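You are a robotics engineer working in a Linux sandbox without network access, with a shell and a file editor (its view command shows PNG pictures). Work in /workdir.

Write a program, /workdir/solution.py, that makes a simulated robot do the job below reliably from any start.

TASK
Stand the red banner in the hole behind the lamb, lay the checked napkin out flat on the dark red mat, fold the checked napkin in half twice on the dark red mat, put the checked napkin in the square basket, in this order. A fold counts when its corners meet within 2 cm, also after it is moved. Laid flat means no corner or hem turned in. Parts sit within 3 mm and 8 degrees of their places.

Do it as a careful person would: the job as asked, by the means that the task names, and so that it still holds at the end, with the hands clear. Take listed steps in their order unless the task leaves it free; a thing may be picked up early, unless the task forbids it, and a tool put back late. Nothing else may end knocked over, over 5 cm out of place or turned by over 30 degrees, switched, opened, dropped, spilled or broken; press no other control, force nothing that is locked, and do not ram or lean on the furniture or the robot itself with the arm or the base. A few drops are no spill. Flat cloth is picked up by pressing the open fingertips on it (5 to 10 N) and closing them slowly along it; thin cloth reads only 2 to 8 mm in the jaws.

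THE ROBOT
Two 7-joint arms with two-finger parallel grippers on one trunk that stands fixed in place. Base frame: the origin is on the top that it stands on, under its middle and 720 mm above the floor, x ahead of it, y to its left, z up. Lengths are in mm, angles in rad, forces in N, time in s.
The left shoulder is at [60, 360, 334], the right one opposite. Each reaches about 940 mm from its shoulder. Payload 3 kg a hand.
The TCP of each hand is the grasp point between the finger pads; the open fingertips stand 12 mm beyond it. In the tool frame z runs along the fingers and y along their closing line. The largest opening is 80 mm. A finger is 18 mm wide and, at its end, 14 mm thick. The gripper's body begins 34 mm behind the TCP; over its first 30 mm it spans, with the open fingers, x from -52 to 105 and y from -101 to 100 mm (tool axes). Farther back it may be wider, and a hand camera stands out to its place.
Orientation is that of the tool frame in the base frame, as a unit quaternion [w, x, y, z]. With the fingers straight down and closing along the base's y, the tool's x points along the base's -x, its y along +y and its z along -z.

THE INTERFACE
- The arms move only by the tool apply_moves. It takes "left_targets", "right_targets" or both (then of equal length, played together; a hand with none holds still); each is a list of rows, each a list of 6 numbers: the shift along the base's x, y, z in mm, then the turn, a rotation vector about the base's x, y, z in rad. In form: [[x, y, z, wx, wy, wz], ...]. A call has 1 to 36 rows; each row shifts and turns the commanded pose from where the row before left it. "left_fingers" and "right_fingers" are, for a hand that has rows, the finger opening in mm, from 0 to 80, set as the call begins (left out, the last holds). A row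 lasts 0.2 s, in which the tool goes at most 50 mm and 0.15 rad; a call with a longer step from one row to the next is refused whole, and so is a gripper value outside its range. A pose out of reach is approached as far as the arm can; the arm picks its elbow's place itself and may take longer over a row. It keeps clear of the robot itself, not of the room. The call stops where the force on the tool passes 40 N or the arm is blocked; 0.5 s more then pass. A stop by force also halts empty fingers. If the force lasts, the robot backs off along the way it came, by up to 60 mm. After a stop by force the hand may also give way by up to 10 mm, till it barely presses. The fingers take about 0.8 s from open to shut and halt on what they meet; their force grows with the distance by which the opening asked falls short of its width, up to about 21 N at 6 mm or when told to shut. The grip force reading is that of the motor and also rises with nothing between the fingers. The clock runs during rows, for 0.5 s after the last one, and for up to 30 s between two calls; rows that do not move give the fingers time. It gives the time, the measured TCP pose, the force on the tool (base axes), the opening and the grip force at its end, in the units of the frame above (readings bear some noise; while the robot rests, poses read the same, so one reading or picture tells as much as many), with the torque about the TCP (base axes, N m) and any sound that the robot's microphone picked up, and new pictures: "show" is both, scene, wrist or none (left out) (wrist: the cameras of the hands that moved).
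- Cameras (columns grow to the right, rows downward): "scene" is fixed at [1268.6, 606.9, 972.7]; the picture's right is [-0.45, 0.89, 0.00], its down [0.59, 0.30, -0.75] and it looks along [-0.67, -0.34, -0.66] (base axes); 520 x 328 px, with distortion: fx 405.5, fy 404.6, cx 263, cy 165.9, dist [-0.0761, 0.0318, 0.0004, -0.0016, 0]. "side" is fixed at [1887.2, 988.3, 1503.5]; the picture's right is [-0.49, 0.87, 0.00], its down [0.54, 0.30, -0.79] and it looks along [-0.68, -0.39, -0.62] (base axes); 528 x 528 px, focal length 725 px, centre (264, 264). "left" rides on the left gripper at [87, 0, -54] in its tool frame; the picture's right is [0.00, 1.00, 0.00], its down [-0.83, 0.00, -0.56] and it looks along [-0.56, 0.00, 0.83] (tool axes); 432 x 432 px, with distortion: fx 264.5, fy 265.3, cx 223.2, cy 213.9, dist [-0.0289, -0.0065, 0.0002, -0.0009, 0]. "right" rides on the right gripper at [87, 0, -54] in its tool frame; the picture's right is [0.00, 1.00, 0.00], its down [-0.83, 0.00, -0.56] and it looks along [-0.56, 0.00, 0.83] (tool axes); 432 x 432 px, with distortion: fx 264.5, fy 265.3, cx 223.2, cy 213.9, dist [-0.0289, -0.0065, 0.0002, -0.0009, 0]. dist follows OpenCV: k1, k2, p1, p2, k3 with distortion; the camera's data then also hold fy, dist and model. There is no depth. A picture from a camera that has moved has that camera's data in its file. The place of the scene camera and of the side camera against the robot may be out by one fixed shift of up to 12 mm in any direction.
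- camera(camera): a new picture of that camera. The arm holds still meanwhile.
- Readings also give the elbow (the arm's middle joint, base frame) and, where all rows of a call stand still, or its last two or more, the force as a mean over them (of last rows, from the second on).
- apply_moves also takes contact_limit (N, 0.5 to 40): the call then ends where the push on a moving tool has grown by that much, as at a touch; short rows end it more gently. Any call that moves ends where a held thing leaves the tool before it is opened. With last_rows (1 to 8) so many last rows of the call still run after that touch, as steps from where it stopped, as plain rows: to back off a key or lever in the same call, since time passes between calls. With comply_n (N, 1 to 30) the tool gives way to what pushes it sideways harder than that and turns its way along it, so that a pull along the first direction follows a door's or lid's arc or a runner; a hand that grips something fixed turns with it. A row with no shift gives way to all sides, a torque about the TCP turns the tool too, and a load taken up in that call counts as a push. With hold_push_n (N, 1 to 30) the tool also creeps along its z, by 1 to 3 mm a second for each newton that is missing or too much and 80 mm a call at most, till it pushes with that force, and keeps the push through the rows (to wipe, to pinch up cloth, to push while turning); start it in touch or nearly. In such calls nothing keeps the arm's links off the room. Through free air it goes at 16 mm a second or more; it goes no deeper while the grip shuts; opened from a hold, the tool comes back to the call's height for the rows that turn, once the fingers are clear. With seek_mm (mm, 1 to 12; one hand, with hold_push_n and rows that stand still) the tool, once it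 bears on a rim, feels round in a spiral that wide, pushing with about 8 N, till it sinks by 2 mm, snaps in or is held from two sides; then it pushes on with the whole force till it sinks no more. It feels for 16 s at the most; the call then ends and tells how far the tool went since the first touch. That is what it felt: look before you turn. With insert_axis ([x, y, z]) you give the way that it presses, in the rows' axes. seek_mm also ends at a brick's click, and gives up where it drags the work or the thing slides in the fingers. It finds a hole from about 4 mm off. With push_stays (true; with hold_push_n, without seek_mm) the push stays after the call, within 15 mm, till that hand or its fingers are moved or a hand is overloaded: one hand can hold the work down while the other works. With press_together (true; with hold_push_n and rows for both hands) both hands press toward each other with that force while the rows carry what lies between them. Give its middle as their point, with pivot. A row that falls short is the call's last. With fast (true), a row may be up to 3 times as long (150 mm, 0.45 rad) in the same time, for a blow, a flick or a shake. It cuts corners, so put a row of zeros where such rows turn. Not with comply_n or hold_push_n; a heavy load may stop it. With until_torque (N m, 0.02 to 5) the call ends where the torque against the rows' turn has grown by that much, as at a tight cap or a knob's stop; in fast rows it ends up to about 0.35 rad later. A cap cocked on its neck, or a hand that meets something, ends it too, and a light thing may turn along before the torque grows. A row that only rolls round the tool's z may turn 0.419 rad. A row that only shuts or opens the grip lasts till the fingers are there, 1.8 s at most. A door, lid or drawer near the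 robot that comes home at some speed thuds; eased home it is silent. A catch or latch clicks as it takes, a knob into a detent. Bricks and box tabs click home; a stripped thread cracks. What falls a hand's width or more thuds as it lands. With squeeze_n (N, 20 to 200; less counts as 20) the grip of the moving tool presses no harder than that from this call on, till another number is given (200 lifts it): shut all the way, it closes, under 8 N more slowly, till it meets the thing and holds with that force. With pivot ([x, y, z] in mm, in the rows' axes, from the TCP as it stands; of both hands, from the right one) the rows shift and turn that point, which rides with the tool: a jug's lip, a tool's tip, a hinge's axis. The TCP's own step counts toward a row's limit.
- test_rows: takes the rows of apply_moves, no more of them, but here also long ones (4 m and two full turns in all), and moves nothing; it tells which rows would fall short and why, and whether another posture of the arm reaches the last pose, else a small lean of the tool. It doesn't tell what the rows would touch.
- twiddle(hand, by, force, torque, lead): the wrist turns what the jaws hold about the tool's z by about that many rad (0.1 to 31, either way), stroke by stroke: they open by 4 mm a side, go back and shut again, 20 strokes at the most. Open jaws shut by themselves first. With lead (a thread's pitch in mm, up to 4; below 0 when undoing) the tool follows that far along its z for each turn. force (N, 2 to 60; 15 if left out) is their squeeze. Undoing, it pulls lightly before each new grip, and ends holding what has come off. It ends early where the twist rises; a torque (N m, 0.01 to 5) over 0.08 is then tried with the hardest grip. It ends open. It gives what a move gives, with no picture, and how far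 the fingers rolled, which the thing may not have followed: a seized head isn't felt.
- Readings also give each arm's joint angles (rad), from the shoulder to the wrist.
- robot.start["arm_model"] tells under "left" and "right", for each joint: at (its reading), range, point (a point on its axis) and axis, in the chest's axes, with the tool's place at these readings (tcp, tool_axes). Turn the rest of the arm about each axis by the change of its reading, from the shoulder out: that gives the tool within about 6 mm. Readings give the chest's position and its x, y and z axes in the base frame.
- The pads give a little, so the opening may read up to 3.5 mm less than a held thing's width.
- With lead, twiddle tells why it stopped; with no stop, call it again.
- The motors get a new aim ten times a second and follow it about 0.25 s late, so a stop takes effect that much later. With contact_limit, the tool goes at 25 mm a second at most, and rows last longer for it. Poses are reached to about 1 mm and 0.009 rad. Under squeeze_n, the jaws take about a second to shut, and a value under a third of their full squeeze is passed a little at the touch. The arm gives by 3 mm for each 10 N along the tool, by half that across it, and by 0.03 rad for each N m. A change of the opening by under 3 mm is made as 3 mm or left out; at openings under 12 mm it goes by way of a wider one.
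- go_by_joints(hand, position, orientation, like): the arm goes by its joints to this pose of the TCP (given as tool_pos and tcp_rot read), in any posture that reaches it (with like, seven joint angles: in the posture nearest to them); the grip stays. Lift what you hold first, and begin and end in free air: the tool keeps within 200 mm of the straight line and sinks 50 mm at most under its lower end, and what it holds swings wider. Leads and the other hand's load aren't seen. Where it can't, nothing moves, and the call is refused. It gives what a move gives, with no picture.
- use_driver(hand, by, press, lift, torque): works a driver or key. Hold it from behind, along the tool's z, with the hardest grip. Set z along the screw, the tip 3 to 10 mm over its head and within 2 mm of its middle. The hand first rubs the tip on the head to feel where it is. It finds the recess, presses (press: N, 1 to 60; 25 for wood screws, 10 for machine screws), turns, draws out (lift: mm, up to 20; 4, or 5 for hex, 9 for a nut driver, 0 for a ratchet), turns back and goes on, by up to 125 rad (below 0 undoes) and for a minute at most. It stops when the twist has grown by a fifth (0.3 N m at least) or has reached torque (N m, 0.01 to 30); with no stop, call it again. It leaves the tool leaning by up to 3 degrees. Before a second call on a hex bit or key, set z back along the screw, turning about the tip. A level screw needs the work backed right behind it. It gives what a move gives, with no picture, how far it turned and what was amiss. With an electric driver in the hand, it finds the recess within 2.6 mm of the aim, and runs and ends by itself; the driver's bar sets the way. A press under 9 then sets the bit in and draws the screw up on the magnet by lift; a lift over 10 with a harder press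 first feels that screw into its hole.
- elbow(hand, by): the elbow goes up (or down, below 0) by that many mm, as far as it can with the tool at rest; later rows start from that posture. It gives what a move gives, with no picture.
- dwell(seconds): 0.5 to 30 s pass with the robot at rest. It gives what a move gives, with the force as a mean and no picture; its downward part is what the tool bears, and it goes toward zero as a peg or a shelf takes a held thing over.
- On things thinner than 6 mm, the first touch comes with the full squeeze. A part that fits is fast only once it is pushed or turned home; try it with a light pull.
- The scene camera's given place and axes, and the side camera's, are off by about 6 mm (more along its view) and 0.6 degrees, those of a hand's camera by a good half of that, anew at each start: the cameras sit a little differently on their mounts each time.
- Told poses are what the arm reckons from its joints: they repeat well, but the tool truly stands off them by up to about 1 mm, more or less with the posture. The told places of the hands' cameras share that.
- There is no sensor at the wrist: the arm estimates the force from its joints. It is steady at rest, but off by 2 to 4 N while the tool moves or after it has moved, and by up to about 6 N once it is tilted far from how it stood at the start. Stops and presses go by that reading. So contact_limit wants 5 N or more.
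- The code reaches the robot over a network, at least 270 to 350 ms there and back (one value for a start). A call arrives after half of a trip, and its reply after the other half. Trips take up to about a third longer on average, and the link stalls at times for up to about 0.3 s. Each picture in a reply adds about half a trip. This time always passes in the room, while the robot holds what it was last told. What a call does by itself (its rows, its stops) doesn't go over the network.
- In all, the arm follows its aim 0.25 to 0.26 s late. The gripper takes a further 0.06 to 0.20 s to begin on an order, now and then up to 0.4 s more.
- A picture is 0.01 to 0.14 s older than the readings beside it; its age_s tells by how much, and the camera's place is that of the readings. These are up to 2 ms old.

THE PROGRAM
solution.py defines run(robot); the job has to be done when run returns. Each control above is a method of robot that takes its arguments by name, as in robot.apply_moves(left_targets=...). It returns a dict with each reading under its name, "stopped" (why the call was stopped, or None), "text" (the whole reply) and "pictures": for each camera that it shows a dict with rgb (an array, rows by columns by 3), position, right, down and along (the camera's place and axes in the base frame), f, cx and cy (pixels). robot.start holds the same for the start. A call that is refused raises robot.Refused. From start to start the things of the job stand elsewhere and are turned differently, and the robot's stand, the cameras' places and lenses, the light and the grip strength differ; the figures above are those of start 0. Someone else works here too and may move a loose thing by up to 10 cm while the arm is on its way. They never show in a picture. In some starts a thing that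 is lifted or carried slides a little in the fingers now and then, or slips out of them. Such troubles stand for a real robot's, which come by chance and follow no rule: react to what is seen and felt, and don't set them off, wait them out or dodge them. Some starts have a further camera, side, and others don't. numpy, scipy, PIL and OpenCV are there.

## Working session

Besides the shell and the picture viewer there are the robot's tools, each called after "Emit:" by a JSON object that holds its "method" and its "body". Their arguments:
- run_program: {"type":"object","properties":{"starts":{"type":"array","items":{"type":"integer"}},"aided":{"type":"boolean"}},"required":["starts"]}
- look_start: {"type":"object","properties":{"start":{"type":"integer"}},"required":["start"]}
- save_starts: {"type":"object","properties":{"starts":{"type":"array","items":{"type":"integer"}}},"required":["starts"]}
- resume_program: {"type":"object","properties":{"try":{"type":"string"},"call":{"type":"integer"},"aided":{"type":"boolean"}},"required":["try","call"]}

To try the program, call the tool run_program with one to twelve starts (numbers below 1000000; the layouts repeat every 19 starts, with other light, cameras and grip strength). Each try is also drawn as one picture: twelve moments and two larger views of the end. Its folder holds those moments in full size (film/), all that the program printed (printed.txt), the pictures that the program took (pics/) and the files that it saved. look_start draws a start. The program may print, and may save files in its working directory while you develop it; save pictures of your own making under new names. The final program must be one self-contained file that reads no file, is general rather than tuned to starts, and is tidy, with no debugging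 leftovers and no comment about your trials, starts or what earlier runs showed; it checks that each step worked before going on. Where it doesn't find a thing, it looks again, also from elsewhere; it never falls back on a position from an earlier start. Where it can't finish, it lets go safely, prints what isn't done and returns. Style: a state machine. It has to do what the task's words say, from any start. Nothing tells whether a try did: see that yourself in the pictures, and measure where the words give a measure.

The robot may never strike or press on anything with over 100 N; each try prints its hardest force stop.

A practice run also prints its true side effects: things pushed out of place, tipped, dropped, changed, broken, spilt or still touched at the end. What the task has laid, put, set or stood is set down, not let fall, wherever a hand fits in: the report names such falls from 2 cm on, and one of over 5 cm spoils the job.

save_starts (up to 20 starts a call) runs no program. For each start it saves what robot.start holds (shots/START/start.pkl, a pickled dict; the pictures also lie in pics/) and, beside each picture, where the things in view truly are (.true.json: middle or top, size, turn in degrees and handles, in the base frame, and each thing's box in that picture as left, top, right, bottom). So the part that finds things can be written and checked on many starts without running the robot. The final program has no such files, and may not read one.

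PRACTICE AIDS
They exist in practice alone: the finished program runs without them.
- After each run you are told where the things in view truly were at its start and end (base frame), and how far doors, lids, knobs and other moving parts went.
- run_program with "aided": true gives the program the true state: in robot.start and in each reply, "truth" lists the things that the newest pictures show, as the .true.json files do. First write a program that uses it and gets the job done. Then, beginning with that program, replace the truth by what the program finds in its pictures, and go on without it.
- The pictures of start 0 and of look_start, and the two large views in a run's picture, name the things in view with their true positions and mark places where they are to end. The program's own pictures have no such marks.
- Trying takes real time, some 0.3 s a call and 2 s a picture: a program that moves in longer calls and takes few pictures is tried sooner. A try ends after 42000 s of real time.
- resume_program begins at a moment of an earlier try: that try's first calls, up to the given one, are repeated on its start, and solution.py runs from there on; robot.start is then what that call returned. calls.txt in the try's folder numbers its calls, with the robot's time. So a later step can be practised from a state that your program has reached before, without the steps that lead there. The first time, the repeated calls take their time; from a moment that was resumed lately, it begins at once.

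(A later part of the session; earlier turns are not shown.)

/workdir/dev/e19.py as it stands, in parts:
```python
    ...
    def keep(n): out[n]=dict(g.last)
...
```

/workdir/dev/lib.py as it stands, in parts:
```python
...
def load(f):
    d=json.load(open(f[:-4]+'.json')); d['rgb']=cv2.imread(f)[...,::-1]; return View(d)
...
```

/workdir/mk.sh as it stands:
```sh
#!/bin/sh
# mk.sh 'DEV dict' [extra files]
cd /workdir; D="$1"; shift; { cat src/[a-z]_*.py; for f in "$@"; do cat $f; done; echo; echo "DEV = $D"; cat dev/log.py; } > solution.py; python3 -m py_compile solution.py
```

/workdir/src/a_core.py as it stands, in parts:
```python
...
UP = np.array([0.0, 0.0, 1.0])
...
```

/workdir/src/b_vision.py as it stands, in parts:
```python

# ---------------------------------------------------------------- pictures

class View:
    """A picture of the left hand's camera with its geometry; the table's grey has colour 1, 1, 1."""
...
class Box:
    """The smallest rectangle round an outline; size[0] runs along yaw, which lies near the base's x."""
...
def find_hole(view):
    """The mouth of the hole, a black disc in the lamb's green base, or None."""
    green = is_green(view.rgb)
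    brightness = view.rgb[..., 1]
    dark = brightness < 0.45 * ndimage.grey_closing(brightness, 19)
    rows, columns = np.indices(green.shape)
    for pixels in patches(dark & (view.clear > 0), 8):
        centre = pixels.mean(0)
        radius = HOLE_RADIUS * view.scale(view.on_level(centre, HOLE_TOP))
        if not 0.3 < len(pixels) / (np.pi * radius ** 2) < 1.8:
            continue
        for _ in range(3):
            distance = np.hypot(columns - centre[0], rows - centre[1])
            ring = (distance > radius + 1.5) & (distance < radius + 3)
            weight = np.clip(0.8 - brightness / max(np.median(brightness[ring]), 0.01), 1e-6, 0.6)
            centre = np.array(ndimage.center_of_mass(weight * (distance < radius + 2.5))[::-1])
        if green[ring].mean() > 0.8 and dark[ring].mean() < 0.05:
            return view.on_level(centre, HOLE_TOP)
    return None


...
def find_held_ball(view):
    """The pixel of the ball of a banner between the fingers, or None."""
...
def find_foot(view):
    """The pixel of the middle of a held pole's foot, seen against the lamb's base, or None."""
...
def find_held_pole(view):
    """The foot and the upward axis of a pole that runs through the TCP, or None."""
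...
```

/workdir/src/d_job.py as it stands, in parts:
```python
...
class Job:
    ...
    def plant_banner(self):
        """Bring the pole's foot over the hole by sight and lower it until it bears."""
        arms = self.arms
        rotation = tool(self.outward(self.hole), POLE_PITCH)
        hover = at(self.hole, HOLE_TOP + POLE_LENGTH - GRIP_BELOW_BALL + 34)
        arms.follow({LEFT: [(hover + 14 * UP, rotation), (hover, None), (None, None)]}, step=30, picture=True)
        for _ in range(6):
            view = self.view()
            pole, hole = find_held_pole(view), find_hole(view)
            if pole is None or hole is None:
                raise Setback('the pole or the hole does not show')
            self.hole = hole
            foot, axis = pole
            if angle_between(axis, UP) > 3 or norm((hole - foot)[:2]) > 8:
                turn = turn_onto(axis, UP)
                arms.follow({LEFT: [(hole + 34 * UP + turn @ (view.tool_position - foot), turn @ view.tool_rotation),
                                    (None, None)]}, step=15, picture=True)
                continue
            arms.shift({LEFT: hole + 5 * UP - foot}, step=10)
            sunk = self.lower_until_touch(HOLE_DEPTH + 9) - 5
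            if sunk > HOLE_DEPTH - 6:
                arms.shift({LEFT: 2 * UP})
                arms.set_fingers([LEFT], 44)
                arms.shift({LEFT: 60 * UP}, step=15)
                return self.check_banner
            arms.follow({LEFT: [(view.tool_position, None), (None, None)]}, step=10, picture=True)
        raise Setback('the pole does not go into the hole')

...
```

Emit:
{"method": "run_program", "body": {"starts": [100,101,102,103,104,105,106,107,108,109,110,111], "aided": true}}

```text
start 100: the program ran to its end; ended at 55 s after 20 calls; force stops 0; side effects: none; picture: runs/030_start100/film.png
truly, at the start (base frame, mm): plaster lamb middle [269.0, 225.0, 40.0], turned 163.0 degrees; easter banner middle [439.0, 226.0, 73.0], turned -88.0 degrees; checked napkin middle [599.0, 322.0, 11.0], its own corners [[504.0, 440.0, 1.0], [507.0, 224.0, 1.0], [690.0, 192.0, 1.0], [683.0, 427.0, 1.0]], 48% lying open; dark red mat top [398.0, -149.0, 4.0], turned -90.0 degrees; square basket top [361.0, 413.0, 5.0], turned -90.0 degrees; square basket middle [361.0, 413.0, 15.0], turned -90.0 degrees; banner block middle [438.0, 254.0, 12.0], turned -88.0 degrees; dye bowl middle [290.0, 750.0, 80.0], turned 0.0 degrees; white egg middle [546.0, 742.0, 71.0], turned 0.0 degrees; dark red mat middle [398.0, -149.0, 2.0], turned -90.0 degrees; white egg middle [494.0, 794.0, 71.0], turned 0.0 degrees
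truly, at the end (base frame, mm): plaster lamb middle [269.0, 225.0, 40.0], turned 163.0 degrees; easter banner middle [335.0, 198.0, 71.0], turned -34.0 degrees; checked napkin middle [599.0, 322.0, 11.0], its own corners [[504.0, 440.0, 1.0], [507.0, 224.0, 1.0], [690.0, 192.0, 1.0], [683.0, 427.0, 1.0]], 48% lying open; dark red mat top [398.0, -149.0, 4.0], turned -90.0 degrees; square basket top [361.0, 413.0, 5.0], turned -90.0 degrees; banner block middle [438.0, 253.0, 12.0], turned -88.0 degrees; square basket middle [361.0, 413.0, 15.0], turned -90.0 degrees; small t-shirt middle [369.0, -584.0, 52.0], its own corners (two of the hem, then the upper outer ends) [[479.0, -559.0, 55.0], [476.0, -634.0, 49.0], [397.0, -651.0, 51.0], [400.0, -521.0, 52.0]], the middle of its top edge [480.0, -582.0, 51.0], 29% lying open; folded t-shirt middle [376.0, -582.0, 31.0], turned -89.0 degrees; folded t-shirt middle [387.0, -589.0, 10.0], turned -91.0 degrees; dark red mat middle [398.0, -149.0, 2.0], turned -90.0 degrees
survey find_banne take_banne plant_bann check_bann t=55 real 60

start 101: the program ran to its end; ended at 119 s after 46 calls; force stops 0; side effects: none; picture: runs/030_start101/film.png
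truly, at the start (base frame, mm): plaster lamb middle [268.0, 437.0, 40.0], turned 177.0 degrees; easter banner middle [476.0, 413.0, 73.0], turned -57.0 degrees; checked napkin middle [599.0, 522.0, 11.0], its own corners [[504.0, 640.0, 1.0], [507.0, 424.0, 1.0], [690.0, 392.0, 1.0], [683.0, 627.0, 1.0]], 48% lying open; dark red mat top [394.0, 46.0, 4.0], turned -91.0 degrees; square basket top [361.0, 613.0, 5.0], turned -90.0 degrees; dark red mat middle [394.0, 46.0, 2.0], turned -91.0 degrees; dye bowl middle [290.0, 950.0, 80.0], turned 0.0 degrees; square basket middle [361.0, 613.0, 15.0], turned -90.0 degrees
truly, at the end (base frame, mm): plaster lamb middle [268.0, 437.0, 40.0], turned 177.0 degrees; easter banner middle [361.0, 450.0, 70.0], turned 14.0 degrees; checked napkin middle [599.0, 522.0, 11.0], its own corners [[504.0, 640.0, 1.0], [507.0, 424.0, 1.0], [690.0, 392.0, 1.0], [683.0, 627.0, 1.0]], 48% lying open; dark red mat top [394.0, 46.0, 4.0], turned -91.0 degrees; square basket top [361.0, 613.0, 5.0], turned -90.0 degrees; banner block middle [460.0, 434.0, 12.0], turned -56.0 degrees; square basket middle [361.0, 613.0, 15.0], turned -90.0 degrees; small t-shirt middle [369.0, -384.0, 52.0], its own corners (two of the hem, then the upper outer ends) [[479.0, -359.0, 55.0], [476.0, -434.0, 49.0], [397.0, -451.0, 51.0], [400.0, -321.0, 52.0]], the middle of its top edge [480.0, -382.0, 51.0], 29% lying open; folded t-shirt middle [376.0, -382.0, 31.0], turned -89.0 degrees; folded t-shirt middle [387.0, -389.0, 10.0], turned -91.0 degrees
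plant_banner: the pole or the hole does not show
find_banner: the hole behind the lamb is not to be seen
find_banner: the hole behind the lamb is not to be seen
find_banner: the hole behind the lamb is not to be seen
find_banner: the hole behind the lamb is not to be seen
find_banner: the hole behind the lamb is not to be seen
Giving up: find_banner does not succeed.
Not done: stand the banner in the hole behind the lamb.
Not done: lay the napkin out flat on the mat.
Not done: fold the napkin in half.
Not done: fold the napkin in half again.
Not done: put the napkin in the basket.
survey find_banne take_banne plant_bann find_banne find_banne find_banne find_banne find_banne t=119 real 118

start 102: the program ran to its end; ended at 119 s after 46 calls; force stops 0; side effects: none; picture: runs/030_start102/film.png
truly, at the start (base frame, mm): plaster lamb middle [273.0, 198.0, 40.0], turned 173.0 degrees; easter banner middle [403.0, 216.0, 73.0], turned -95.0 degrees; checked napkin middle [599.0, 322.0, 11.0], its own corners [[504.0, 440.0, 1.0], [507.0, 224.0, 1.0], [690.0, 192.0, 1.0], [683.0, 427.0, 1.0]], 48% lying open; dark red mat top [402.0, -154.0, 4.0], turned -90.0 degrees; square basket top [361.0, 413.0, 5.0], turned -90.0 degrees; square basket middle [361.0, 413.0, 15.0], turned -90.0 degrees; banner block middle [405.0, 243.0, 12.0], turned -95.0 degrees
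truly, at the end (base frame, mm): plaster lamb middle [273.0, 198.0, 40.0], turned 173.0 degrees; easter banner middle [339.0, 176.0, 71.0], turned -37.0 degrees; checked napkin middle [599.0, 322.0, 11.0], its own corners [[504.0, 440.0, 1.0], [507.0, 224.0, 1.0], [690.0, 192.0, 1.0], [683.0, 427.0, 1.0]], 48% lying open; dark red mat top [402.0, -154.0, 4.0], turned -90.0 degrees; square basket top [361.0, 413.0, 5.0], turned -90.0 degrees; banner block middle [405.0, 243.0, 12.0], turned -95.0 degrees; square basket middle [361.0, 413.0, 15.0], turned -90.0 degrees; small t-shirt middle [369.0, -584.0, 52.0], its own corners (two of the hem, then the upper outer ends) [[479.0, -559.0, 55.0], [476.0, -634.0, 49.0], [397.0, -651.0, 51.0], [400.0, -521.0, 52.0]], the middle of its top edge [480.0, -582.0, 51.0], 29% lying open; folded t-shirt middle [376.0, -582.0, 31.0], turned -89.0 degrees; folded t-shirt middle [387.0, -589.0, 10.0], turned -91.0 degrees; dark red mat middle [402.0, -154.0, 2.0], turned -90.0 degrees
plant_banner: the pole or the hole does not show
find_banner: the hole behind the lamb is not to be seen
find_banner: the hole behind the lamb is not to be seen
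find_banner: the hole behind the lamb is not to be seen
find_banner: the hole behind the lamb is not to be seen
find_banner: the hole behind the lamb is not to be seen
Giving up: find_banner does not succeed.
Not done: stand the banner in the hole behind the lamb.
Not done: lay the napkin out flat on the mat.
Not done: fold the napkin in half.
Not done: fold the napkin in half again.
Not done: put the napkin in the basket.
survey find_banne take_banne plant_bann find_banne find_banne find_banne find_banne find_banne t=119 real 117

start 103: the program ran to its end; ended at 56 s after 20 calls; force stops 0; side effects: none; picture: runs/030_start103/film.png
truly, at the start (base frame, mm): plaster lamb middle [288.0, 199.0, 40.0], turned 172.0 degrees; easter banner middle [464.0, 207.0, 73.0], turned -57.0 degrees; checked napkin middle [599.0, 322.0, 11.0], its own corners [[504.0, 440.0, 1.0], [507.0, 224.0, 1.0], [690.0, 192.0, 1.0], [683.0, 427.0, 1.0]], 48% lying open; dark red mat top [413.0, -155.0, 4.0], turned -89.0 degrees; square basket top [361.0, 413.0, 5.0], turned -90.0 degrees; square basket middle [361.0, 413.0, 15.0], turned -90.0 degrees; white egg middle [546.0, 742.0, 71.0], turned 0.0 degrees; dark red mat middle [413.0, -155.0, 2.0], turned -89.0 degrees; white egg middle [494.0, 794.0, 71.0], turned 0.0 degrees; dye bowl middle [290.0, 750.0, 80.0], turned 0.0 degrees; banner block middle [449.0, 230.0, 12.0], turned -57.0 degrees
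truly, at the end (base frame, mm): plaster lamb middle [288.0, 200.0, 40.0], turned 173.0 degrees; easter banner middle [357.0, 182.0, 71.0], turned -27.0 degrees; checked napkin middle [599.0, 322.0, 11.0], its own corners [[504.0, 440.0, 1.0], [507.0, 224.0, 1.0], [690.0, 192.0, 1.0], [683.0, 427.0, 1.0]], 48% lying open; dark red mat top [413.0, -155.0, 4.0], turned -89.0 degrees; square basket top [361.0, 413.0, 5.0], turned -90.0 degrees; banner block middle [450.0, 230.0, 12.0], turned -58.0 degrees; small t-shirt middle [369.0, -584.0, 52.0], its own corners (two of the hem, then the upper outer ends) [[479.0, -559.0, 55.0], [476.0, -634.0, 49.0], [397.0, -651.0, 51.0], [400.0, -521.0, 52.0]], the middle of its top edge [480.0, -582.0, 51.0], 29% lying open; square basket middle [361.0, 413.0, 15.0], turned -90.0 degrees; folded t-shirt middle [376.0, -582.0, 31.0], turned -89.0 degrees; folded t-shirt middle [387.0, -589.0, 10.0], turned -91.0 degrees; dark red mat middle [413.0, -155.0, 2.0], turned -89.0 degrees
survey find_banne take_banne plant_bann check_bann t=55 real 61

start 104: the program ran to its end; ended at 142 s after 56 calls; force stops 0; side effects: none; picture: runs/030_start104/film.png
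truly, at the start (base frame, mm): plaster lamb middle [278.0, 445.0, 40.0], turned 171.0 degrees; easter banner middle [438.0, 410.0, 73.0], turned -93.0 degrees; checked napkin middle [599.0, 522.0, 11.0], its own corners [[504.0, 640.0, 1.0], [507.0, 424.0, 1.0], [690.0, 392.0, 1.0], [683.0, 627.0, 1.0]], 48% lying open; dark red mat top [394.0, 48.0, 4.0], turned -92.0 degrees; square basket top [361.0, 613.0, 5.0], turned -90.0 degrees; dark red mat middle [394.0, 48.0, 2.0], turned -92.0 degrees; banner block middle [439.0, 437.0, 12.0], turned -93.0 degrees; square basket middle [361.0, 613.0, 15.0], turned -90.0 degrees
truly, at the end (base frame, mm): plaster lamb middle [278.0, 445.0, 40.0], turned 171.0 degrees; easter banner middle [380.0, 453.0, 25.0], turned 91.0 degrees; checked napkin middle [599.0, 522.0, 11.0], its own corners [[504.0, 640.0, 1.0], [507.0, 424.0, 1.0], [690.0, 392.0, 1.0], [683.0, 627.0, 1.0]], 48% lying open; dark red mat top [394.0, 48.0, 4.0], turned -92.0 degrees; square basket top [361.0, 613.0, 5.0], turned -90.0 degrees; banner block middle [440.0, 437.0, 12.0], turned -96.0 degrees; square basket middle [361.0, 613.0, 15.0], turned -90.0 degrees; small t-shirt middle [369.0, -384.0, 52.0], its own corners (two of the hem, then the upper outer ends) [[479.0, -359.0, 55.0], [476.0, -434.0, 49.0], [397.0, -451.0, 51.0], [400.0, -321.0, 52.0]], the middle of its top edge [480.0, -382.0, 51.0], 29% lying open; folded t-shirt middle [376.0, -382.0, 31.0], turned -89.0 degrees; folded t-shirt middle [387.0, -389.0, 10.0], turned -91.0 degrees
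plant_banner: the pole or the hole does not show
find_banner: the hole behind the lamb is not to be seen
find_banner: the hole behind the lamb is not to be seen
find_banner: the hole behind the lamb is not to be seen
find_banner: the hole behind the lamb is not to be seen
find_banner: the hole behind the lamb is not to be seen
Giving up: find_banner does not succeed.
Not done: stand the banner in the hole behind the lamb.
Not done: lay the napkin out flat on the mat.
Not done: fold the napkin in half.
Not done: fold the napkin in half again.
Not done: put the napkin in the basket.
survey find_banne take_banne plant_bann find_banne find_banne find_banne find_banne find_banne t=142 real 141

start 105: the program ran to its end; ended at 58 s after 20 calls; force stops 0; side effects: none; picture: runs/030_start105/film.png
truly, at the start (base frame, mm): plaster lamb middle [241.0, 214.0, 40.0], turned 162.0 degrees; easter banner middle [447.0, 212.0, 73.0], turned -98.0 degrees; checked napkin middle [599.0, 322.0, 11.0], its own corners [[504.0, 440.0, 1.0], [507.0, 224.0, 1.0], [690.0, 192.0, 1.0], [683.0, 427.0, 1.0]], 48% lying open; dark red mat top [405.0, -152.0, 4.0], turned -91.0 degrees; square basket top [361.0, 413.0, 5.0], turned -90.0 degrees; square basket middle [361.0, 413.0, 15.0], turned -90.0 degrees; white egg middle [546.0, 742.0, 71.0], turned 0.0 degrees; dye bowl middle [290.0, 750.0, 80.0], turned 0.0 degrees; white egg middle [494.0, 794.0, 71.0], turned 0.0 degrees; boiled egg tray middle [520.0, 820.0, 50.0], turned 90.0 degrees; banner block middle [451.0, 239.0, 12.0], turned -98.0 degrees; white egg middle [546.0, 846.0, 71.0], turned 0.0 degrees; dark red mat middle [405.0, -152.0, 2.0], turned -91.0 degrees; white egg middle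 [494.0, 898.0, 71.0], turned 0.0 degrees
truly, at the end (base frame, mm): plaster lamb middle [241.0, 215.0, 40.0], turned 162.0 degrees; easter banner middle [307.0, 186.0, 71.0], turned -35.0 degrees; checked napkin middle [599.0, 322.0, 11.0], its own corners [[504.0, 440.0, 1.0], [507.0, 224.0, 1.0], [690.0, 192.0, 1.0], [683.0, 427.0, 1.0]], 48% lying open; dark red mat top [405.0, -152.0, 4.0], turned -91.0 degrees; square basket top [361.0, 413.0, 5.0], turned -90.0 degrees; banner block middle [452.0, 239.0, 12.0], turned -98.0 degrees; small t-shirt middle [369.0, -584.0, 52.0], its own corners (two of the hem, then the upper outer ends) [[479.0, -559.0, 55.0], [476.0, -634.0, 49.0], [397.0, -651.0, 51.0], [400.0, -521.0, 52.0]], the middle of its top edge [480.0, -582.0, 51.0], 29% lying open; square basket middle [361.0, 413.0, 15.0], turned -90.0 degrees; folded t-shirt middle [376.0, -582.0, 31.0], turned -89.0 degrees; folded t-shirt middle [387.0, -589.0, 10.0], turned -91.0 degrees; dark red mat middle [405.0, -152.0, 2.0], turned -91.0 degrees
survey find_banne take_banne plant_bann check_bann t=58 real 61

start 106: the program ran to its end; ended at 57 s after 20 calls; force stops 0; side effects: none; picture: runs/030_start106/film.png
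truly, at the start (base frame, mm): plaster lamb middle [214.0, 226.0, 40.0], turned 154.0 degrees; easter banner middle [355.0, 222.0, 73.0], turned -94.0 degrees; checked napkin middle [599.0, 322.0, 11.0], its own corners [[504.0, 440.0, 1.0], [507.0, 224.0, 1.0], [690.0, 192.0, 1.0], [683.0, 427.0, 1.0]], 48% lying open; dark red mat top [414.0, -150.0, 4.0], turned -90.0 degrees; square basket top [361.0, 413.0, 5.0], turned -90.0 degrees; square basket middle [361.0, 413.0, 15.0], turned -90.0 degrees; white egg middle [546.0, 742.0, 71.0], turned 0.0 degrees; banner block middle [357.0, 249.0, 12.0], turned -94.0 degrees; white egg middle [494.0, 794.0, 71.0], turned 0.0 degrees; dye bowl middle [290.0, 750.0, 80.0], turned 0.0 degrees; boiled egg tray middle [520.0, 820.0, 50.0], turned 90.0 degrees; white egg middle [546.0, 846.0, 71.0], turned 0.0 degrees; dark red mat middle [414.0, -150.0, 2.0], turned -90.0 degrees
truly, at the end (base frame, mm): plaster lamb middle [214.0, 226.0, 40.0], turned 154.0 degrees; easter banner middle [275.0, 187.0, 71.0], turned -43.0 degrees; checked napkin middle [599.0, 322.0, 11.0], its own corners [[504.0, 440.0, 1.0], [507.0, 224.0, 1.0], [690.0, 192.0, 1.0], [683.0, 427.0, 1.0]], 48% lying open; dark red mat top [414.0, -150.0, 4.0], turned -90.0 degrees; square basket top [361.0, 413.0, 5.0], turned -90.0 degrees; banner block middle [356.0, 249.0, 12.0], turned -93.0 degrees; small t-shirt middle [369.0, -584.0, 52.0], its own corners (two of the hem, then the upper outer ends) [[479.0, -559.0, 55.0], [476.0, -634.0, 49.0], [397.0, -651.0, 51.0], [400.0, -521.0, 52.0]], the middle of its top edge [480.0, -582.0, 51.0], 29% lying open; square basket middle [361.0, 413.0, 15.0], turned -90.0 degrees; folded t-shirt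 middle [376.0, -582.0, 31.0], turned -89.0 degrees; folded t-shirt middle [387.0, -589.0, 10.0], turned -91.0 degrees; dark red mat middle [414.0, -150.0, 2.0], turned -90.0 degrees
survey find_banne take_banne plant_bann check_bann t=56 real 61

start 107: the program ran to its end; ended at 56 s after 20 calls; force stops 0; side effects: none; picture: runs/030_start107/film.png
truly, at the start (base frame, mm): plaster lamb middle [257.0, 237.0, 40.0], turned 166.0 degrees; easter banner middle [459.0, 201.0, 73.0], turned -88.0 degrees; checked napkin middle [599.0, 322.0, 11.0], its own corners [[504.0, 440.0, 1.0], [507.0, 224.0, 1.0], [690.0, 192.0, 1.0], [683.0, 427.0, 1.0]], 48% lying open; dark red mat top [417.0, -155.0, 4.0], turned -90.0 degrees; square basket top [361.0, 413.0, 5.0], turned -90.0 degrees; square basket middle [361.0, 413.0, 15.0], turned -90.0 degrees; white egg middle [546.0, 742.0, 71.0], turned 0.0 degrees; dye bowl middle [290.0, 750.0, 80.0], turned 0.0 degrees; white egg middle [494.0, 794.0, 71.0], turned 0.0 degrees; dark red mat middle [417.0, -155.0, 2.0], turned -90.0 degrees; boiled egg tray middle [520.0, 820.0, 50.0], turned 90.0 degrees; banner block middle [457.0, 228.0, 12.0], turned -87.0 degrees; white egg middle [546.0, 846.0, 71.0], turned 0.0 degrees
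truly, at the end (base frame, mm): plaster lamb middle [257.0, 238.0, 40.0], turned 166.0 degrees; easter banner middle [325.0, 215.0, 71.0], turned -29.0 degrees; checked napkin middle [599.0, 322.0, 11.0], its own corners [[504.0, 440.0, 1.0], [507.0, 224.0, 1.0], [690.0, 192.0, 1.0], [683.0, 427.0, 1.0]], 48% lying open; dark red mat top [417.0, -155.0, 4.0], turned -90.0 degrees; square basket top [361.0, 413.0, 5.0], turned -90.0 degrees; banner block middle [457.0, 228.0, 12.0], turned -87.0 degrees; square basket middle [361.0, 413.0, 15.0], turned -90.0 degrees; small t-shirt middle [369.0, -584.0, 52.0], its own corners (two of the hem, then the upper outer ends) [[479.0, -559.0, 55.0], [476.0, -634.0, 49.0], [397.0, -651.0, 51.0], [400.0, -521.0, 52.0]], the middle of its top edge [480.0, -582.0, 51.0], 29% lying open; folded t-shirt middle [376.0, -582.0, 31.0], turned -89.0 degrees; folded t-shirt middle [387.0, -589.0, 10.0], turned -91.0 degrees; dark red mat middle [417.0, -155.0, 2.0], turned -90.0 degrees
survey find_banne take_banne plant_bann check_bann t=56 real 58

start 108: the program ran to its end; ended at 56 s after 20 calls; force stops 0; side effects: none; picture: runs/030_start108/film.png
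truly, at the start (base frame, mm): plaster lamb middle [285.0, 226.0, 40.0], turned -171.0 degrees; easter banner middle [445.0, 206.0, 73.0], turned -69.0 degrees; checked napkin middle [599.0, 322.0, 11.0], its own corners [[504.0, 440.0, 1.0], [507.0, 224.0, 1.0], [690.0, 192.0, 1.0], [683.0, 427.0, 1.0]], 48% lying open; dark red mat top [447.0, -157.0, 4.0], turned -90.0 degrees; square basket top [361.0, 413.0, 5.0], turned -90.0 degrees; square basket middle [361.0, 413.0, 15.0], turned -90.0 degrees; dark red mat middle [447.0, -157.0, 2.0], turned -90.0 degrees; white egg middle [546.0, 742.0, 71.0], turned 0.0 degrees; banner block middle [435.0, 232.0, 12.0], turned -69.0 degrees; white egg middle [494.0, 794.0, 71.0], turned 0.0 degrees; dye bowl middle [290.0, 750.0, 80.0], turned 0.0 degrees; boiled egg tray middle [520.0, 820.0, 50.0], turned 90.0 degrees; white egg middle [546.0, 846.0, 71.0], turned 0.0 degrees
truly, at the end (base frame, mm): plaster lamb middle [286.0, 226.0, 40.0], turned -171.0 degrees; easter banner middle [354.0, 222.0, 71.0], turned -27.0 degrees; checked napkin middle [599.0, 322.0, 11.0], its own corners [[504.0, 440.0, 1.0], [507.0, 224.0, 1.0], [690.0, 192.0, 1.0], [683.0, 427.0, 1.0]], 48% lying open; dark red mat top [447.0, -157.0, 4.0], turned -90.0 degrees; square basket top [361.0, 413.0, 5.0], turned -90.0 degrees; banner block middle [435.0, 231.0, 12.0], turned -68.0 degrees; square basket middle [361.0, 413.0, 15.0], turned -90.0 degrees; small t-shirt middle [369.0, -584.0, 52.0], its own corners (two of the hem, then the upper outer ends) [[479.0, -559.0, 55.0], [476.0, -634.0, 49.0], [397.0, -651.0, 51.0], [400.0, -521.0, 52.0]], the middle of its top edge [480.0, -582.0, 51.0], 29% lying open; folded t-shirt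 middle [376.0, -582.0, 31.0], turned -89.0 degrees; folded t-shirt middle [387.0, -589.0, 10.0], turned -91.0 degrees; dark red mat middle [447.0, -157.0, 2.0], turned -90.0 degrees
survey find_banne take_banne plant_bann check_bann t=55 real 60

start 109: the program ran to its end; ended at 125 s after 47 calls; force stops 0; side effects: none; picture: runs/030_start109/film.png
truly, at the start (base frame, mm): plaster lamb middle [251.0, 217.0, 40.0], turned -159.0 degrees; easter banner middle [406.0, 202.0, 73.0], turned -100.0 degrees; checked napkin middle [599.0, 322.0, 11.0], its own corners [[504.0, 440.0, 1.0], [507.0, 224.0, 1.0], [690.0, 192.0, 1.0], [683.0, 427.0, 1.0]], 48% lying open; dark red mat top [420.0, -154.0, 4.0], turned -91.0 degrees; square basket top [361.0, 413.0, 5.0], turned -90.0 degrees; dark red mat middle [420.0, -154.0, 2.0], turned -91.0 degrees; square basket middle [361.0, 413.0, 15.0], turned -90.0 degrees; banner block middle [411.0, 229.0, 12.0], turned -100.0 degrees; white egg middle [546.0, 742.0, 71.0], turned 0.0 degrees
truly, at the end (base frame, mm): plaster lamb middle [251.0, 217.0, 40.0], turned -159.0 degrees; easter banner middle [339.0, 186.0, 16.0], turned 34.0 degrees; checked napkin middle [599.0, 322.0, 11.0], its own corners [[504.0, 440.0, 1.0], [507.0, 224.0, 1.0], [690.0, 192.0, 1.0], [683.0, 427.0, 1.0]], 48% lying open; dark red mat top [420.0, -154.0, 4.0], turned -91.0 degrees; square basket top [361.0, 413.0, 5.0], turned -90.0 degrees; banner block middle [410.0, 229.0, 12.0], turned -100.0 degrees; square basket middle [361.0, 413.0, 15.0], turned -90.0 degrees; small t-shirt middle [369.0, -584.0, 52.0], its own corners (two of the hem, then the upper outer ends) [[479.0, -559.0, 55.0],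 [476.0, -634.0, 49.0], [397.0, -651.0, 51.0], [400.0, -521.0, 52.0]], the middle of its top edge [480.0, -582.0, 51.0], 29% lying open; folded t-shirt middle [376.0, -582.0, 31.0], turned -89.0 degrees; folded t-shirt middle [387.0, -589.0, 10.0], turned -91.0 degrees; dark red mat middle [420.0, -154.0, 2.0], turned -91.0 degrees
plant_banner: the pole or the hole does not show
find_banner: the hole behind the lamb is not to be seen
find_banner: the banner does not stand in its block
find_banner: the hole behind the lamb is not to be seen
find_banner: the hole behind the lamb is not to be seen
find_banner: the hole behind the lamb is not to be seen
Giving up: find_banner does not succeed.
Not done: stand the banner in the hole behind the lamb.
Not done: lay the napkin out flat on the mat.
Not done: fold the napkin in half.
Not done: fold the napkin in half again.
Not done: put the napkin in the basket.
survey find_banne take_banne plant_bann find_banne find_banne find_banne find_banne find_banne t=124 real 120

start 110: the program ran to its end; ended at 182 s after 61 calls; force stops 0; side effects: none; picture: runs/030_start110/film.png
truly, at the start (base frame, mm): plaster lamb middle [286.0, 211.0, 40.0], turned -159.0 degrees; easter banner middle [460.0, 209.0, 73.0], turned -105.0 degrees; checked napkin middle [599.0, 322.0, 11.0], its own corners [[504.0, 440.0, 1.0], [507.0, 224.0, 1.0], [690.0, 192.0, 1.0], [683.0, 427.0, 1.0]], 48% lying open; dark red mat top [432.0, -155.0, 4.0], turned -90.0 degrees; square basket top [361.0, 413.0, 5.0], turned -90.0 degrees; square basket middle [361.0, 413.0, 15.0], turned -90.0 degrees; dark red mat middle [432.0, -155.0, 2.0], turned -90.0 degrees; white egg middle [546.0, 742.0, 71.0], turned 0.0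 degrees; white egg middle [494.0, 794.0, 71.0], turned 0.0 degrees; banner block middle [467.0, 235.0, 12.0], turned -105.0 degrees; dye bowl middle [290.0, 750.0, 80.0], turned 0.0 degrees; boiled egg tray middle [520.0, 820.0, 50.0], turned 90.0 degrees; white egg middle [546.0, 846.0, 71.0], turned 0.0 degrees
truly, at the end (base frame, mm): plaster lamb middle [286.0, 211.0, 40.0], turned -159.0 degrees; easter banner middle [413.0, 239.0, 20.0], turned -83.0 degrees; checked napkin middle [599.0, 322.0, 11.0], its own corners [[504.0, 440.0, 1.0], [507.0, 224.0, 1.0], [690.0, 192.0, 1.0], [683.0, 427.0, 1.0]], 48% lying open; dark red mat top [432.0, -155.0, 4.0], turned -90.0 degrees; square basket top [361.0, 413.0, 5.0], turned -90.0 degrees; square basket middle [361.0, 413.0, 15.0], turned -90.0 degrees; white egg middle [546.0, 742.0, 71.0], turned 0.0 degrees; small t-shirt middle [369.0, -584.0, 52.0], its own corners (two of the hem, then the upper outer ends) [[479.0, -559.0, 55.0], [476.0, -634.0, 49.0], [397.0, -651.0, 51.0], [400.0, -521.0, 52.0]], the middle of its top edge [480.0, -582.0, 51.0], 29% lying open; dye bowl middle [290.0, 750.0, 80.0], turned 0.0 degrees; white egg middle [494.0, 794.0, 71.0], turned 0.0 degrees; folded t-shirt middle [376.0, -582.0, 31.0], turned -89.0 degrees; folded t-shirt middle [387.0, -589.0, 10.0], turned -91.0 degrees; boiled egg tray middle [520.0, 820.0, 50.0], turned 90.0 degrees; white egg middle [546.0, 846.0, 71.0], turned 0.0 degrees; banner block middle [466.0, 236.0, 12.0], turned -105.0 degrees; white egg middle [494.0, 898.0, 71.0], turned 0.0 degrees
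plant_banner: the pole or the hole does not show
find_banner: the banner does not stand in its block
find_banner: the banner does not stand in its block
find_banner: the banner does not stand in its block
find_banner: the banner does not stand in its block
find_banner: the banner does not stand in its block
Giving up: find_banner does not succeed.
Not done: stand the banner in the hole behind the lamb.
Not done: lay the napkin out flat on the mat.
Not done: fold the napkin in half.
Not done: fold the napkin in half again.
Not done: put the napkin in the basket.
survey find_banne take_banne plant_bann find_banne find_banne find_banne find_banne find_banne t=182 real 176

start 111: the program ran to its end; ended at 56 s after 20 calls; force stops 0; side effects: none; picture: runs/030_start111/film.png
truly, at the start (base frame, mm): plaster lamb middle [229.0, 228.0, 40.0], turned -163.0 degrees; easter banner middle [341.0, 224.0, 73.0], turned -95.0 degrees; checked napkin middle [599.0, 322.0, 11.0], its own corners [[504.0, 440.0, 1.0], [507.0, 224.0, 1.0], [690.0, 192.0, 1.0], [683.0, 427.0, 1.0]], 48% lying open; dark red mat top [404.0, -149.0, 4.0], turned -91.0 degrees; square basket top [361.0, 413.0, 5.0], turned -90.0 degrees; square basket middle [361.0, 413.0, 15.0], turned -90.0 degrees; white egg middle [546.0, 742.0, 71.0], turned 0.0 degrees; dark red mat middle [404.0, -149.0, 2.0], turned -91.0 degrees; dye bowl middle [290.0, 750.0, 80.0], turned 0.0 degrees; banner block middle [343.0, 251.0, 12.0], turned -95.0 degrees; boiled egg tray middle [520.0, 820.0, 50.0], turned 90.0 degrees; white egg middle [546.0, 846.0, 71.0], turned 0.0 degrees
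truly, at the end (base frame, mm): plaster lamb middle [229.0, 228.0, 40.0], turned -163.0 degrees; easter banner middle [294.0, 227.0, 71.0], turned -33.0 degrees; checked napkin middle [599.0, 322.0, 11.0], its own corners [[504.0, 440.0, 1.0], [507.0, 224.0, 1.0], [690.0, 192.0, 1.0], [683.0, 427.0, 1.0]], 48% lying open; dark red mat top [404.0, -149.0, 4.0], turned -91.0 degrees; square basket top [361.0, 413.0, 5.0], turned -90.0 degrees; banner block middle [341.0, 251.0, 12.0], turned -93.0 degrees; square basket middle [361.0, 413.0, 15.0], turned -90.0 degrees; small t-shirt middle [369.0, -584.0, 52.0], its own corners (two of the hem, then the upper outer ends) [[479.0, -559.0, 55.0], [476.0, -634.0, 49.0], [397.0, -651.0, 51.0], [400.0, -521.0, 52.0]], the middle of its top edge [480.0, -582.0, 51.0], 29% lying open; folded t-shirt middle [376.0, -582.0, 31.0], turned -89.0 degrees; folded t-shirt middle [387.0, -589.0, 10.0], turned -91.0 degrees
survey find_banne take_banne plant_bann check_bann t=56 real 62
```

```bash
cd /workdir; for s in 101 102 104 109 110; do echo $s; sed -n '/take_banner/,/find_banner/p' runs/030_start$s/log.txt | grep -v "nap\|basket\|mat" | cut -c1-130; done; cat > dev/k.py <<'E'
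import pickle,glob,sys
for f in sorted(glob.glob('/workdir/src/[a-z]_*.py')): exec(open(f).read())
np.set_printoptions(precision=1,suppress=True,linewidth=200)
class K:
    def __init__(s,run,start):
        s.white,s.err,mat,s.keep=pickle.load(open('/workdir/runs/%03d_start%d/keep.pkl'%(run,start),'rb')); s.mat=None if mat is None else Box(mat)
    def reps(s,state): return [q for n,st,q in s.keep if st==state and 'left' in q['pictures']]
    def views(s,state): return [View(q,s.white,s.err) for q in s.reps(state)]
    def call(s,c): return [View(q,s.white,s.err) for n,st,q in s.keep if n==c][0]
def starts(run): return sorted(int(f.split('start')[1].split('/')[0]) for f in glob.glob('/workdir/runs/%03d_*/keep.pkl'%run))
def thing(q,name):
    for t in q.get('truth',[]):
        if t['name']==name and 'centre' in t: return t
def hcat(ims):
    H=max(i.shape[0] for i in ims); return np.hstack([cv2.copyMakeBorder(i,0,H-i.shape[0],0,4,0) for i in ims])
def vcat(ims):
    W=max(i.shape[1] for i in ims); return np.vstack([cv2.copyMakeBorder(i,0,4,0,W-i.shape[1],0) for i in ims])
def u8(rgb,t=None):
    im=np.ascontiguousarray(np.clip(rgb*160,0,255).astype(np.uint8)[...,::-1])
    if t is not None: cv2.putText(im,str(t),(3,14),0,0.5,(0,255,255),1)
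    return im
def sheet(ims,cols,k=1,out='/workdir/tmp/m.png'):
    im=vcat([hcat(ims[i:i+cols]) for i in range(0,len(ims),cols)]); cv2.imwrite(out,cv2.resize(im,None,fx=k,fy=k,interpolation=cv2.INTER_AREA if k<1 else cv2.INTER_CUBIC))
E
cd dev; python3 -c "
from k import *
a=[];b=[]
for s in (101,102,104,109,110):
    k=K(30,s); v=k.views('plant_banner')[-1]; a.append(u8(v.rgb,s)[:,60:372]); print(s,find_held_ball(v),find_foot(v),find_hole(v)); b.append(u8(k.views('find_banner')[5].rgb)[:,60:372])
sheet(a+b,5)"
```

```text
101
== take_banner after call 8
  #9 t29 l [465.9, 425.0, 177.6] F[0, -1, 0] w44.0 
  #10 t31 l [464.6, 429.1, 119.4] F[1, -3, -1] w44.0 
  #11 t33 l [464.6, 429.1, 119.5] F[2, -3, 0] w7.7 
  #12 t35 l [466.5, 425.4, 178.6] F[2, 0, -3] w8.0 
== plant_banner after call 12
  #13 t38 l [311.8, 431.9, 168.5] F[3, -1, -2] w8.0 
      easter banner [333.0, 438.0, 124.0] 15.0 0 [55.0, 192.0]
      banner block [460.0, 434.0, 12.0] -56.0 0 [0.0, 24.0]
  #14 t40 l [311.9, 431.9, 168.5] F[3, -2, -2] w50.4 | r [479.9, -480.8, 299.6] F[1, -2, 0] w50.0 
  #15 t41 l [312.2, 432.5, 199.7] F[2, 2, -3] w50.4 
== find_banner after call 15
102
== take_banner after call 8
  #9 t29 l [402.1, 233.7, 178.8] F[0, 1, 2] w44.0 
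  #10 t31 l [405.0, 237.9, 120.0] F[0, 2, 1] w44.0 
  #11 t32 l [405.0, 237.9, 120.1] F[0, 2, 1] w7.6 
  #12 t34 l [404.7, 234.7, 180.3] F[0, 2, 1] w8.0 
== plant_banner after call 12
  #13 t37 l [316.5, 192.8, 168.6] F[-2, 0, 1] w8.0 
      easter banner [336.0, 178.0, 123.0] -37.0 0 [54.0, 192.0]
  #14 t39 l [316.5, 192.8, 168.7] F[-2, 0, 1] w50.4 | r [479.9, -479.4, 300.3] F[1, 0, -1] w50.0 
  #15 t40 l [316.0, 193.3, 200.6] F[0, 0, 0] w50.4 
== find_banner after call 15
104
== take_banner after call 8
  #9 t29 l [437.3, 426.9, 177.4] F[2, 0, 0] w44.0 
  #10 t31 l [438.7, 430.9, 119.6] F[0, 2, -1] w44.0 
  #11 t32 l [438.6, 430.9, 119.6] F[0, 2, -1] w7.7 
  #12 t34 l [438.0, 426.8, 179.9] F[0, 1, -2] w7.9 
== plant_banner after call 12
  #13 t39 l [321.6, 437.5, 168.7] F[0, 0, 0] w7.9 
      easter banner [344.0, 444.0, 123.0] 17.0 1 [55.0, 192.0]
  #14 t40 l [321.6, 437.5, 168.6] F[0, 0, 0] w49.9 | r [479.3, -480.2, 299.5] F[-1, 2, 0] w49.9 
  #15 t41 l [321.0, 437.5, 200.0] F[2, 2, -1] w49.9 
== find_banner after call 15
109
== take_banner after call 8
  #9 t29 l [407.4, 218.8, 176.9] F[1, -1, 1] w43.9 
  #10 t31 l [408.6, 222.7, 119.3] F[1, 0, 0] w43.9 
  #11 t33 l [408.5, 222.6, 119.4] F[1, 1, 0] w7.6 
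  #12 t35 l [407.7, 219.4, 179.0] F[0, 0, 0] w7.9 
== plant_banner after call 12
  #13 t38 l [291.1, 234.0, 169.0] F[0, 1, 0] w7.9 
      easter banner [312.0, 224.0, 124.0] -26.0 0 [56.0, 193.0]
  #14 t40 l [291.0, 234.0, 169.0] F[0, 1, 0] w49.7 | r [479.9, -480.3, 298.9] F[0, 0, 1] w50.0 
  #15 t41 l [291.2, 233.1, 200.2] F[-1, 1, -1] w49.7 
== find_banner after call 15
110
== take_banner after call 8
  #9 t29 l [464.3, 223.6, 178.3] F[0, 3, 0] w44.0 
  #10 t31 l [465.6, 227.3, 120.3] F[-1, 3, -1] w44.0 
  #11 t32 l [465.6, 227.3, 120.5] F[-1, 3, 0] w7.8 
  #12 t34 l [464.2, 224.5, 180.7] F[-2, 4, -2] w8.1 
== plant_banner after call 12
  #13 t38 l [326.9, 224.9, 169.5] F[0, 0, -2] w8.1 
      easter banner [346.0, 215.0, 124.0] -27.0 0 [55.0, 192.0]
  #14 t39 l [326.9, 224.9, 169.4] F[0, 1, -2] w49.9 | r [479.9, -479.5, 299.5] F[3, -1, 1] w49.9 
  #15 t40 l [326.3, 225.2, 200.5] F[-1, 1, -2] w49.9 
== find_banner after call 15
101 [226.4 372.6] [224.1 231.3] None
102 [221.2 364.6] [220.9 229.2] None
104 [225.  378.7] [224. 235.] None
109 [225.9 367.5] [225.2 231.8] None
110 [227.6 378. ] [224.7 233.2] None
```

View /workdir/tmp/m.png

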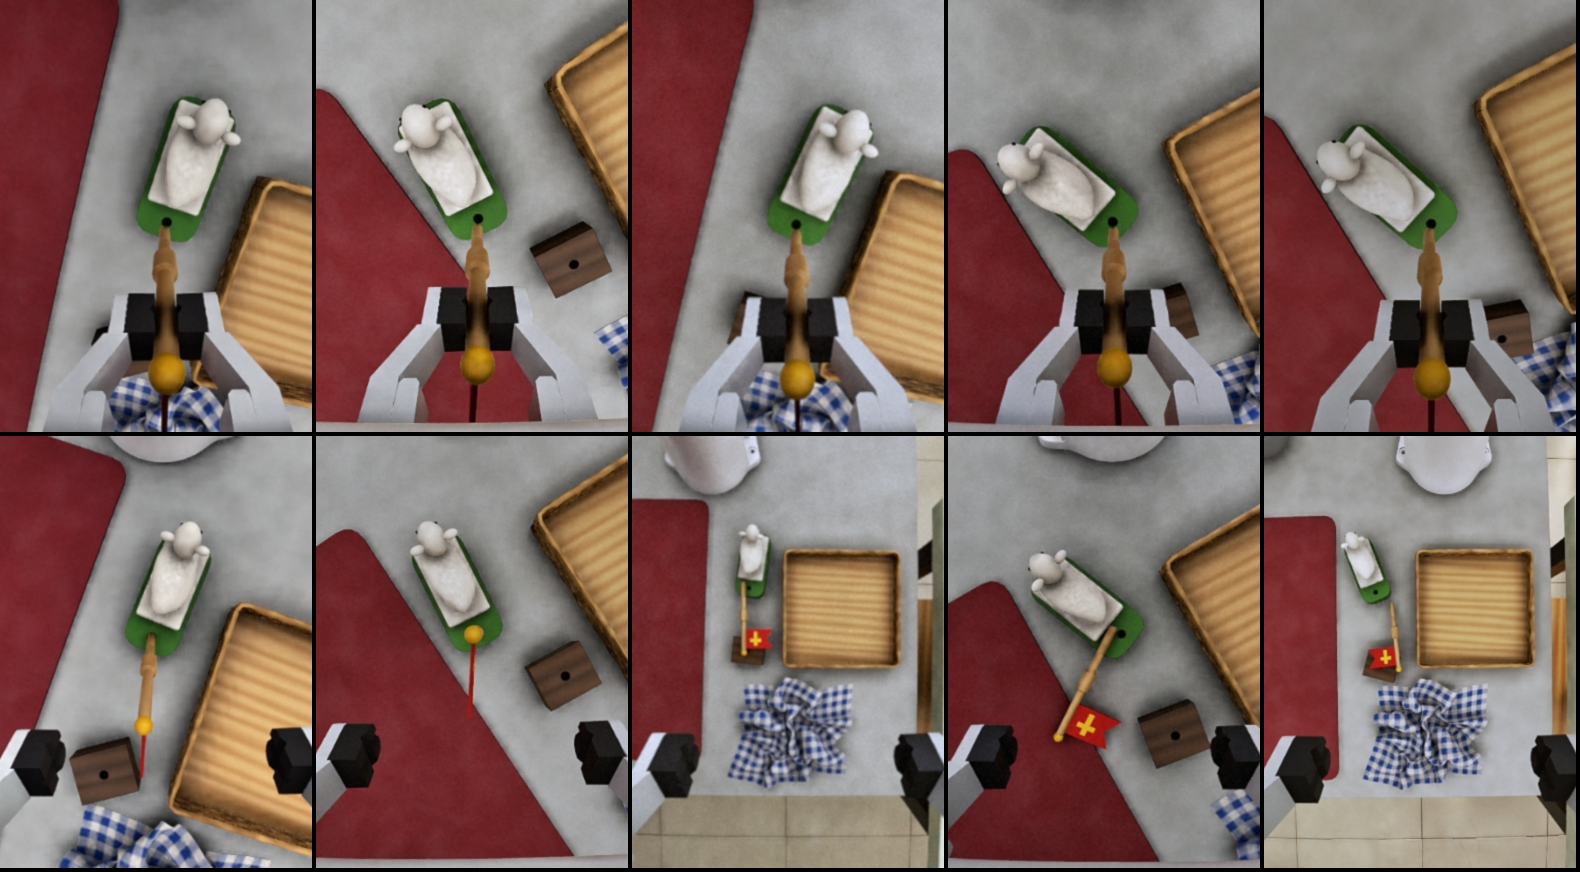

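```bash
cd /workdir/src; python3 - <<'E'
s=open('b_vision.py').read()
s=s.replace("green[ring].mean() > 0.8 and","green[ring].mean() > 0.65 and")
open('b_vision.py','w').write(s)
s=open('d_job.py').read()
s=s.replace("GRIP_BELOW_BALL + 34)","GRIP_BELOW_BALL + 42)").replace("hover + 14 * UP","hover + 6 * UP").replace("hole + 34 * UP","hole + 42 * UP")
open('d_job.py','w').write(s)
E
cd ../dev; python3 -c "
from k import *
for s in starts(30):
    k=K(30,s); v=k.views('plant_banner')[0]; f,a=find_held_pole(v); print(s,find_hole(v),f-v.tool_position,a*57)
"; sed -n '/plant_banner/,$p' ../runs/030_start103/log.txt | grep -v nap; ../mk.sh "{}"
```

```text
100 [312.1 212.1  22. ] [   1.2   -0.8 -112.2] [-0.6  0.5 57. ]
101 [313.3 433.7  22. ] [   0.1   -0.5 -113.5] [-0.1  0.3 57. ]
102 [316.3 192.5  22. ] [  -1.1   -0.3 -112.2] [ 0.5  0.2 57. ]
103 [332.1 193.   22. ] [  -1.     0.6 -113.5] [ 0.4 -0.4 57. ]
104 [322.2 437.4  22. ] [  -0.7   -0.2 -112.5] [ 0.3  0.3 57. ]
105 [283.2 200.   22. ] [  -1.1    0.4 -113. ] [ 0.6 -0.1 57. ]
106 [254.7 206.6  22. ] [   0.5    0.2 -113.5] [-0.2 -0.1 57. ]
107 [300.2 227.3  22. ] [   0.4    0.1 -113. ] [-0.2  0.  57. ]
108 [330.2 233.3  22. ] [  -0.1   -0.2 -113.2] [ 0.   0.1 57. ]
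109 [292.5 232.9  22. ] [   0.4    0.3 -112.6] [-0.2 -0.2 57. ]
110 [328.5 225.2  22. ] [  -1.    -0.4 -114.3] [ 0.4  0.1 57. ]
111 [271.8 241.9  22. ] [   1.4    0.2 -113.1] [-0.7 -0.1 57. ]
== plant_banner after call 12
  #13 t37 l [332.0, 192.1, 169.1] F[0, 1, 0] w8.0 
      easter banner [351.0, 183.0, 126.0] -27.0 0 [58.0, 195.0]
  #14 t38 l [333.7, 192.4, 140.8] F[0, 0, 1] w8.0 
  #15 t45 l [333.8, 192.2, 115.3] F[-1, 0, 5] w8.0 
  #16 t46 l [333.9, 192.2, 115.3] F[1, -1, 1] w8.0 
  #17 t48 l [333.8, 192.3, 115.8] F[0, 0, 1] w43.8 
  #18 t50 l [333.1, 192.6, 176.1] F[-1, 0, -2] w43.8 
== check_banner after call 18
  #19 t52 l [314.3, 195.9, 214.6] F[0, 0, 1] w80.0 
      easter banner [357.0, 182.0, 71.0] -27.0 4 [1.0, 141.0]
  #20 t55 l [330.8, 212.1, 215.0] F[-1, -1, 0] w80.0 
```

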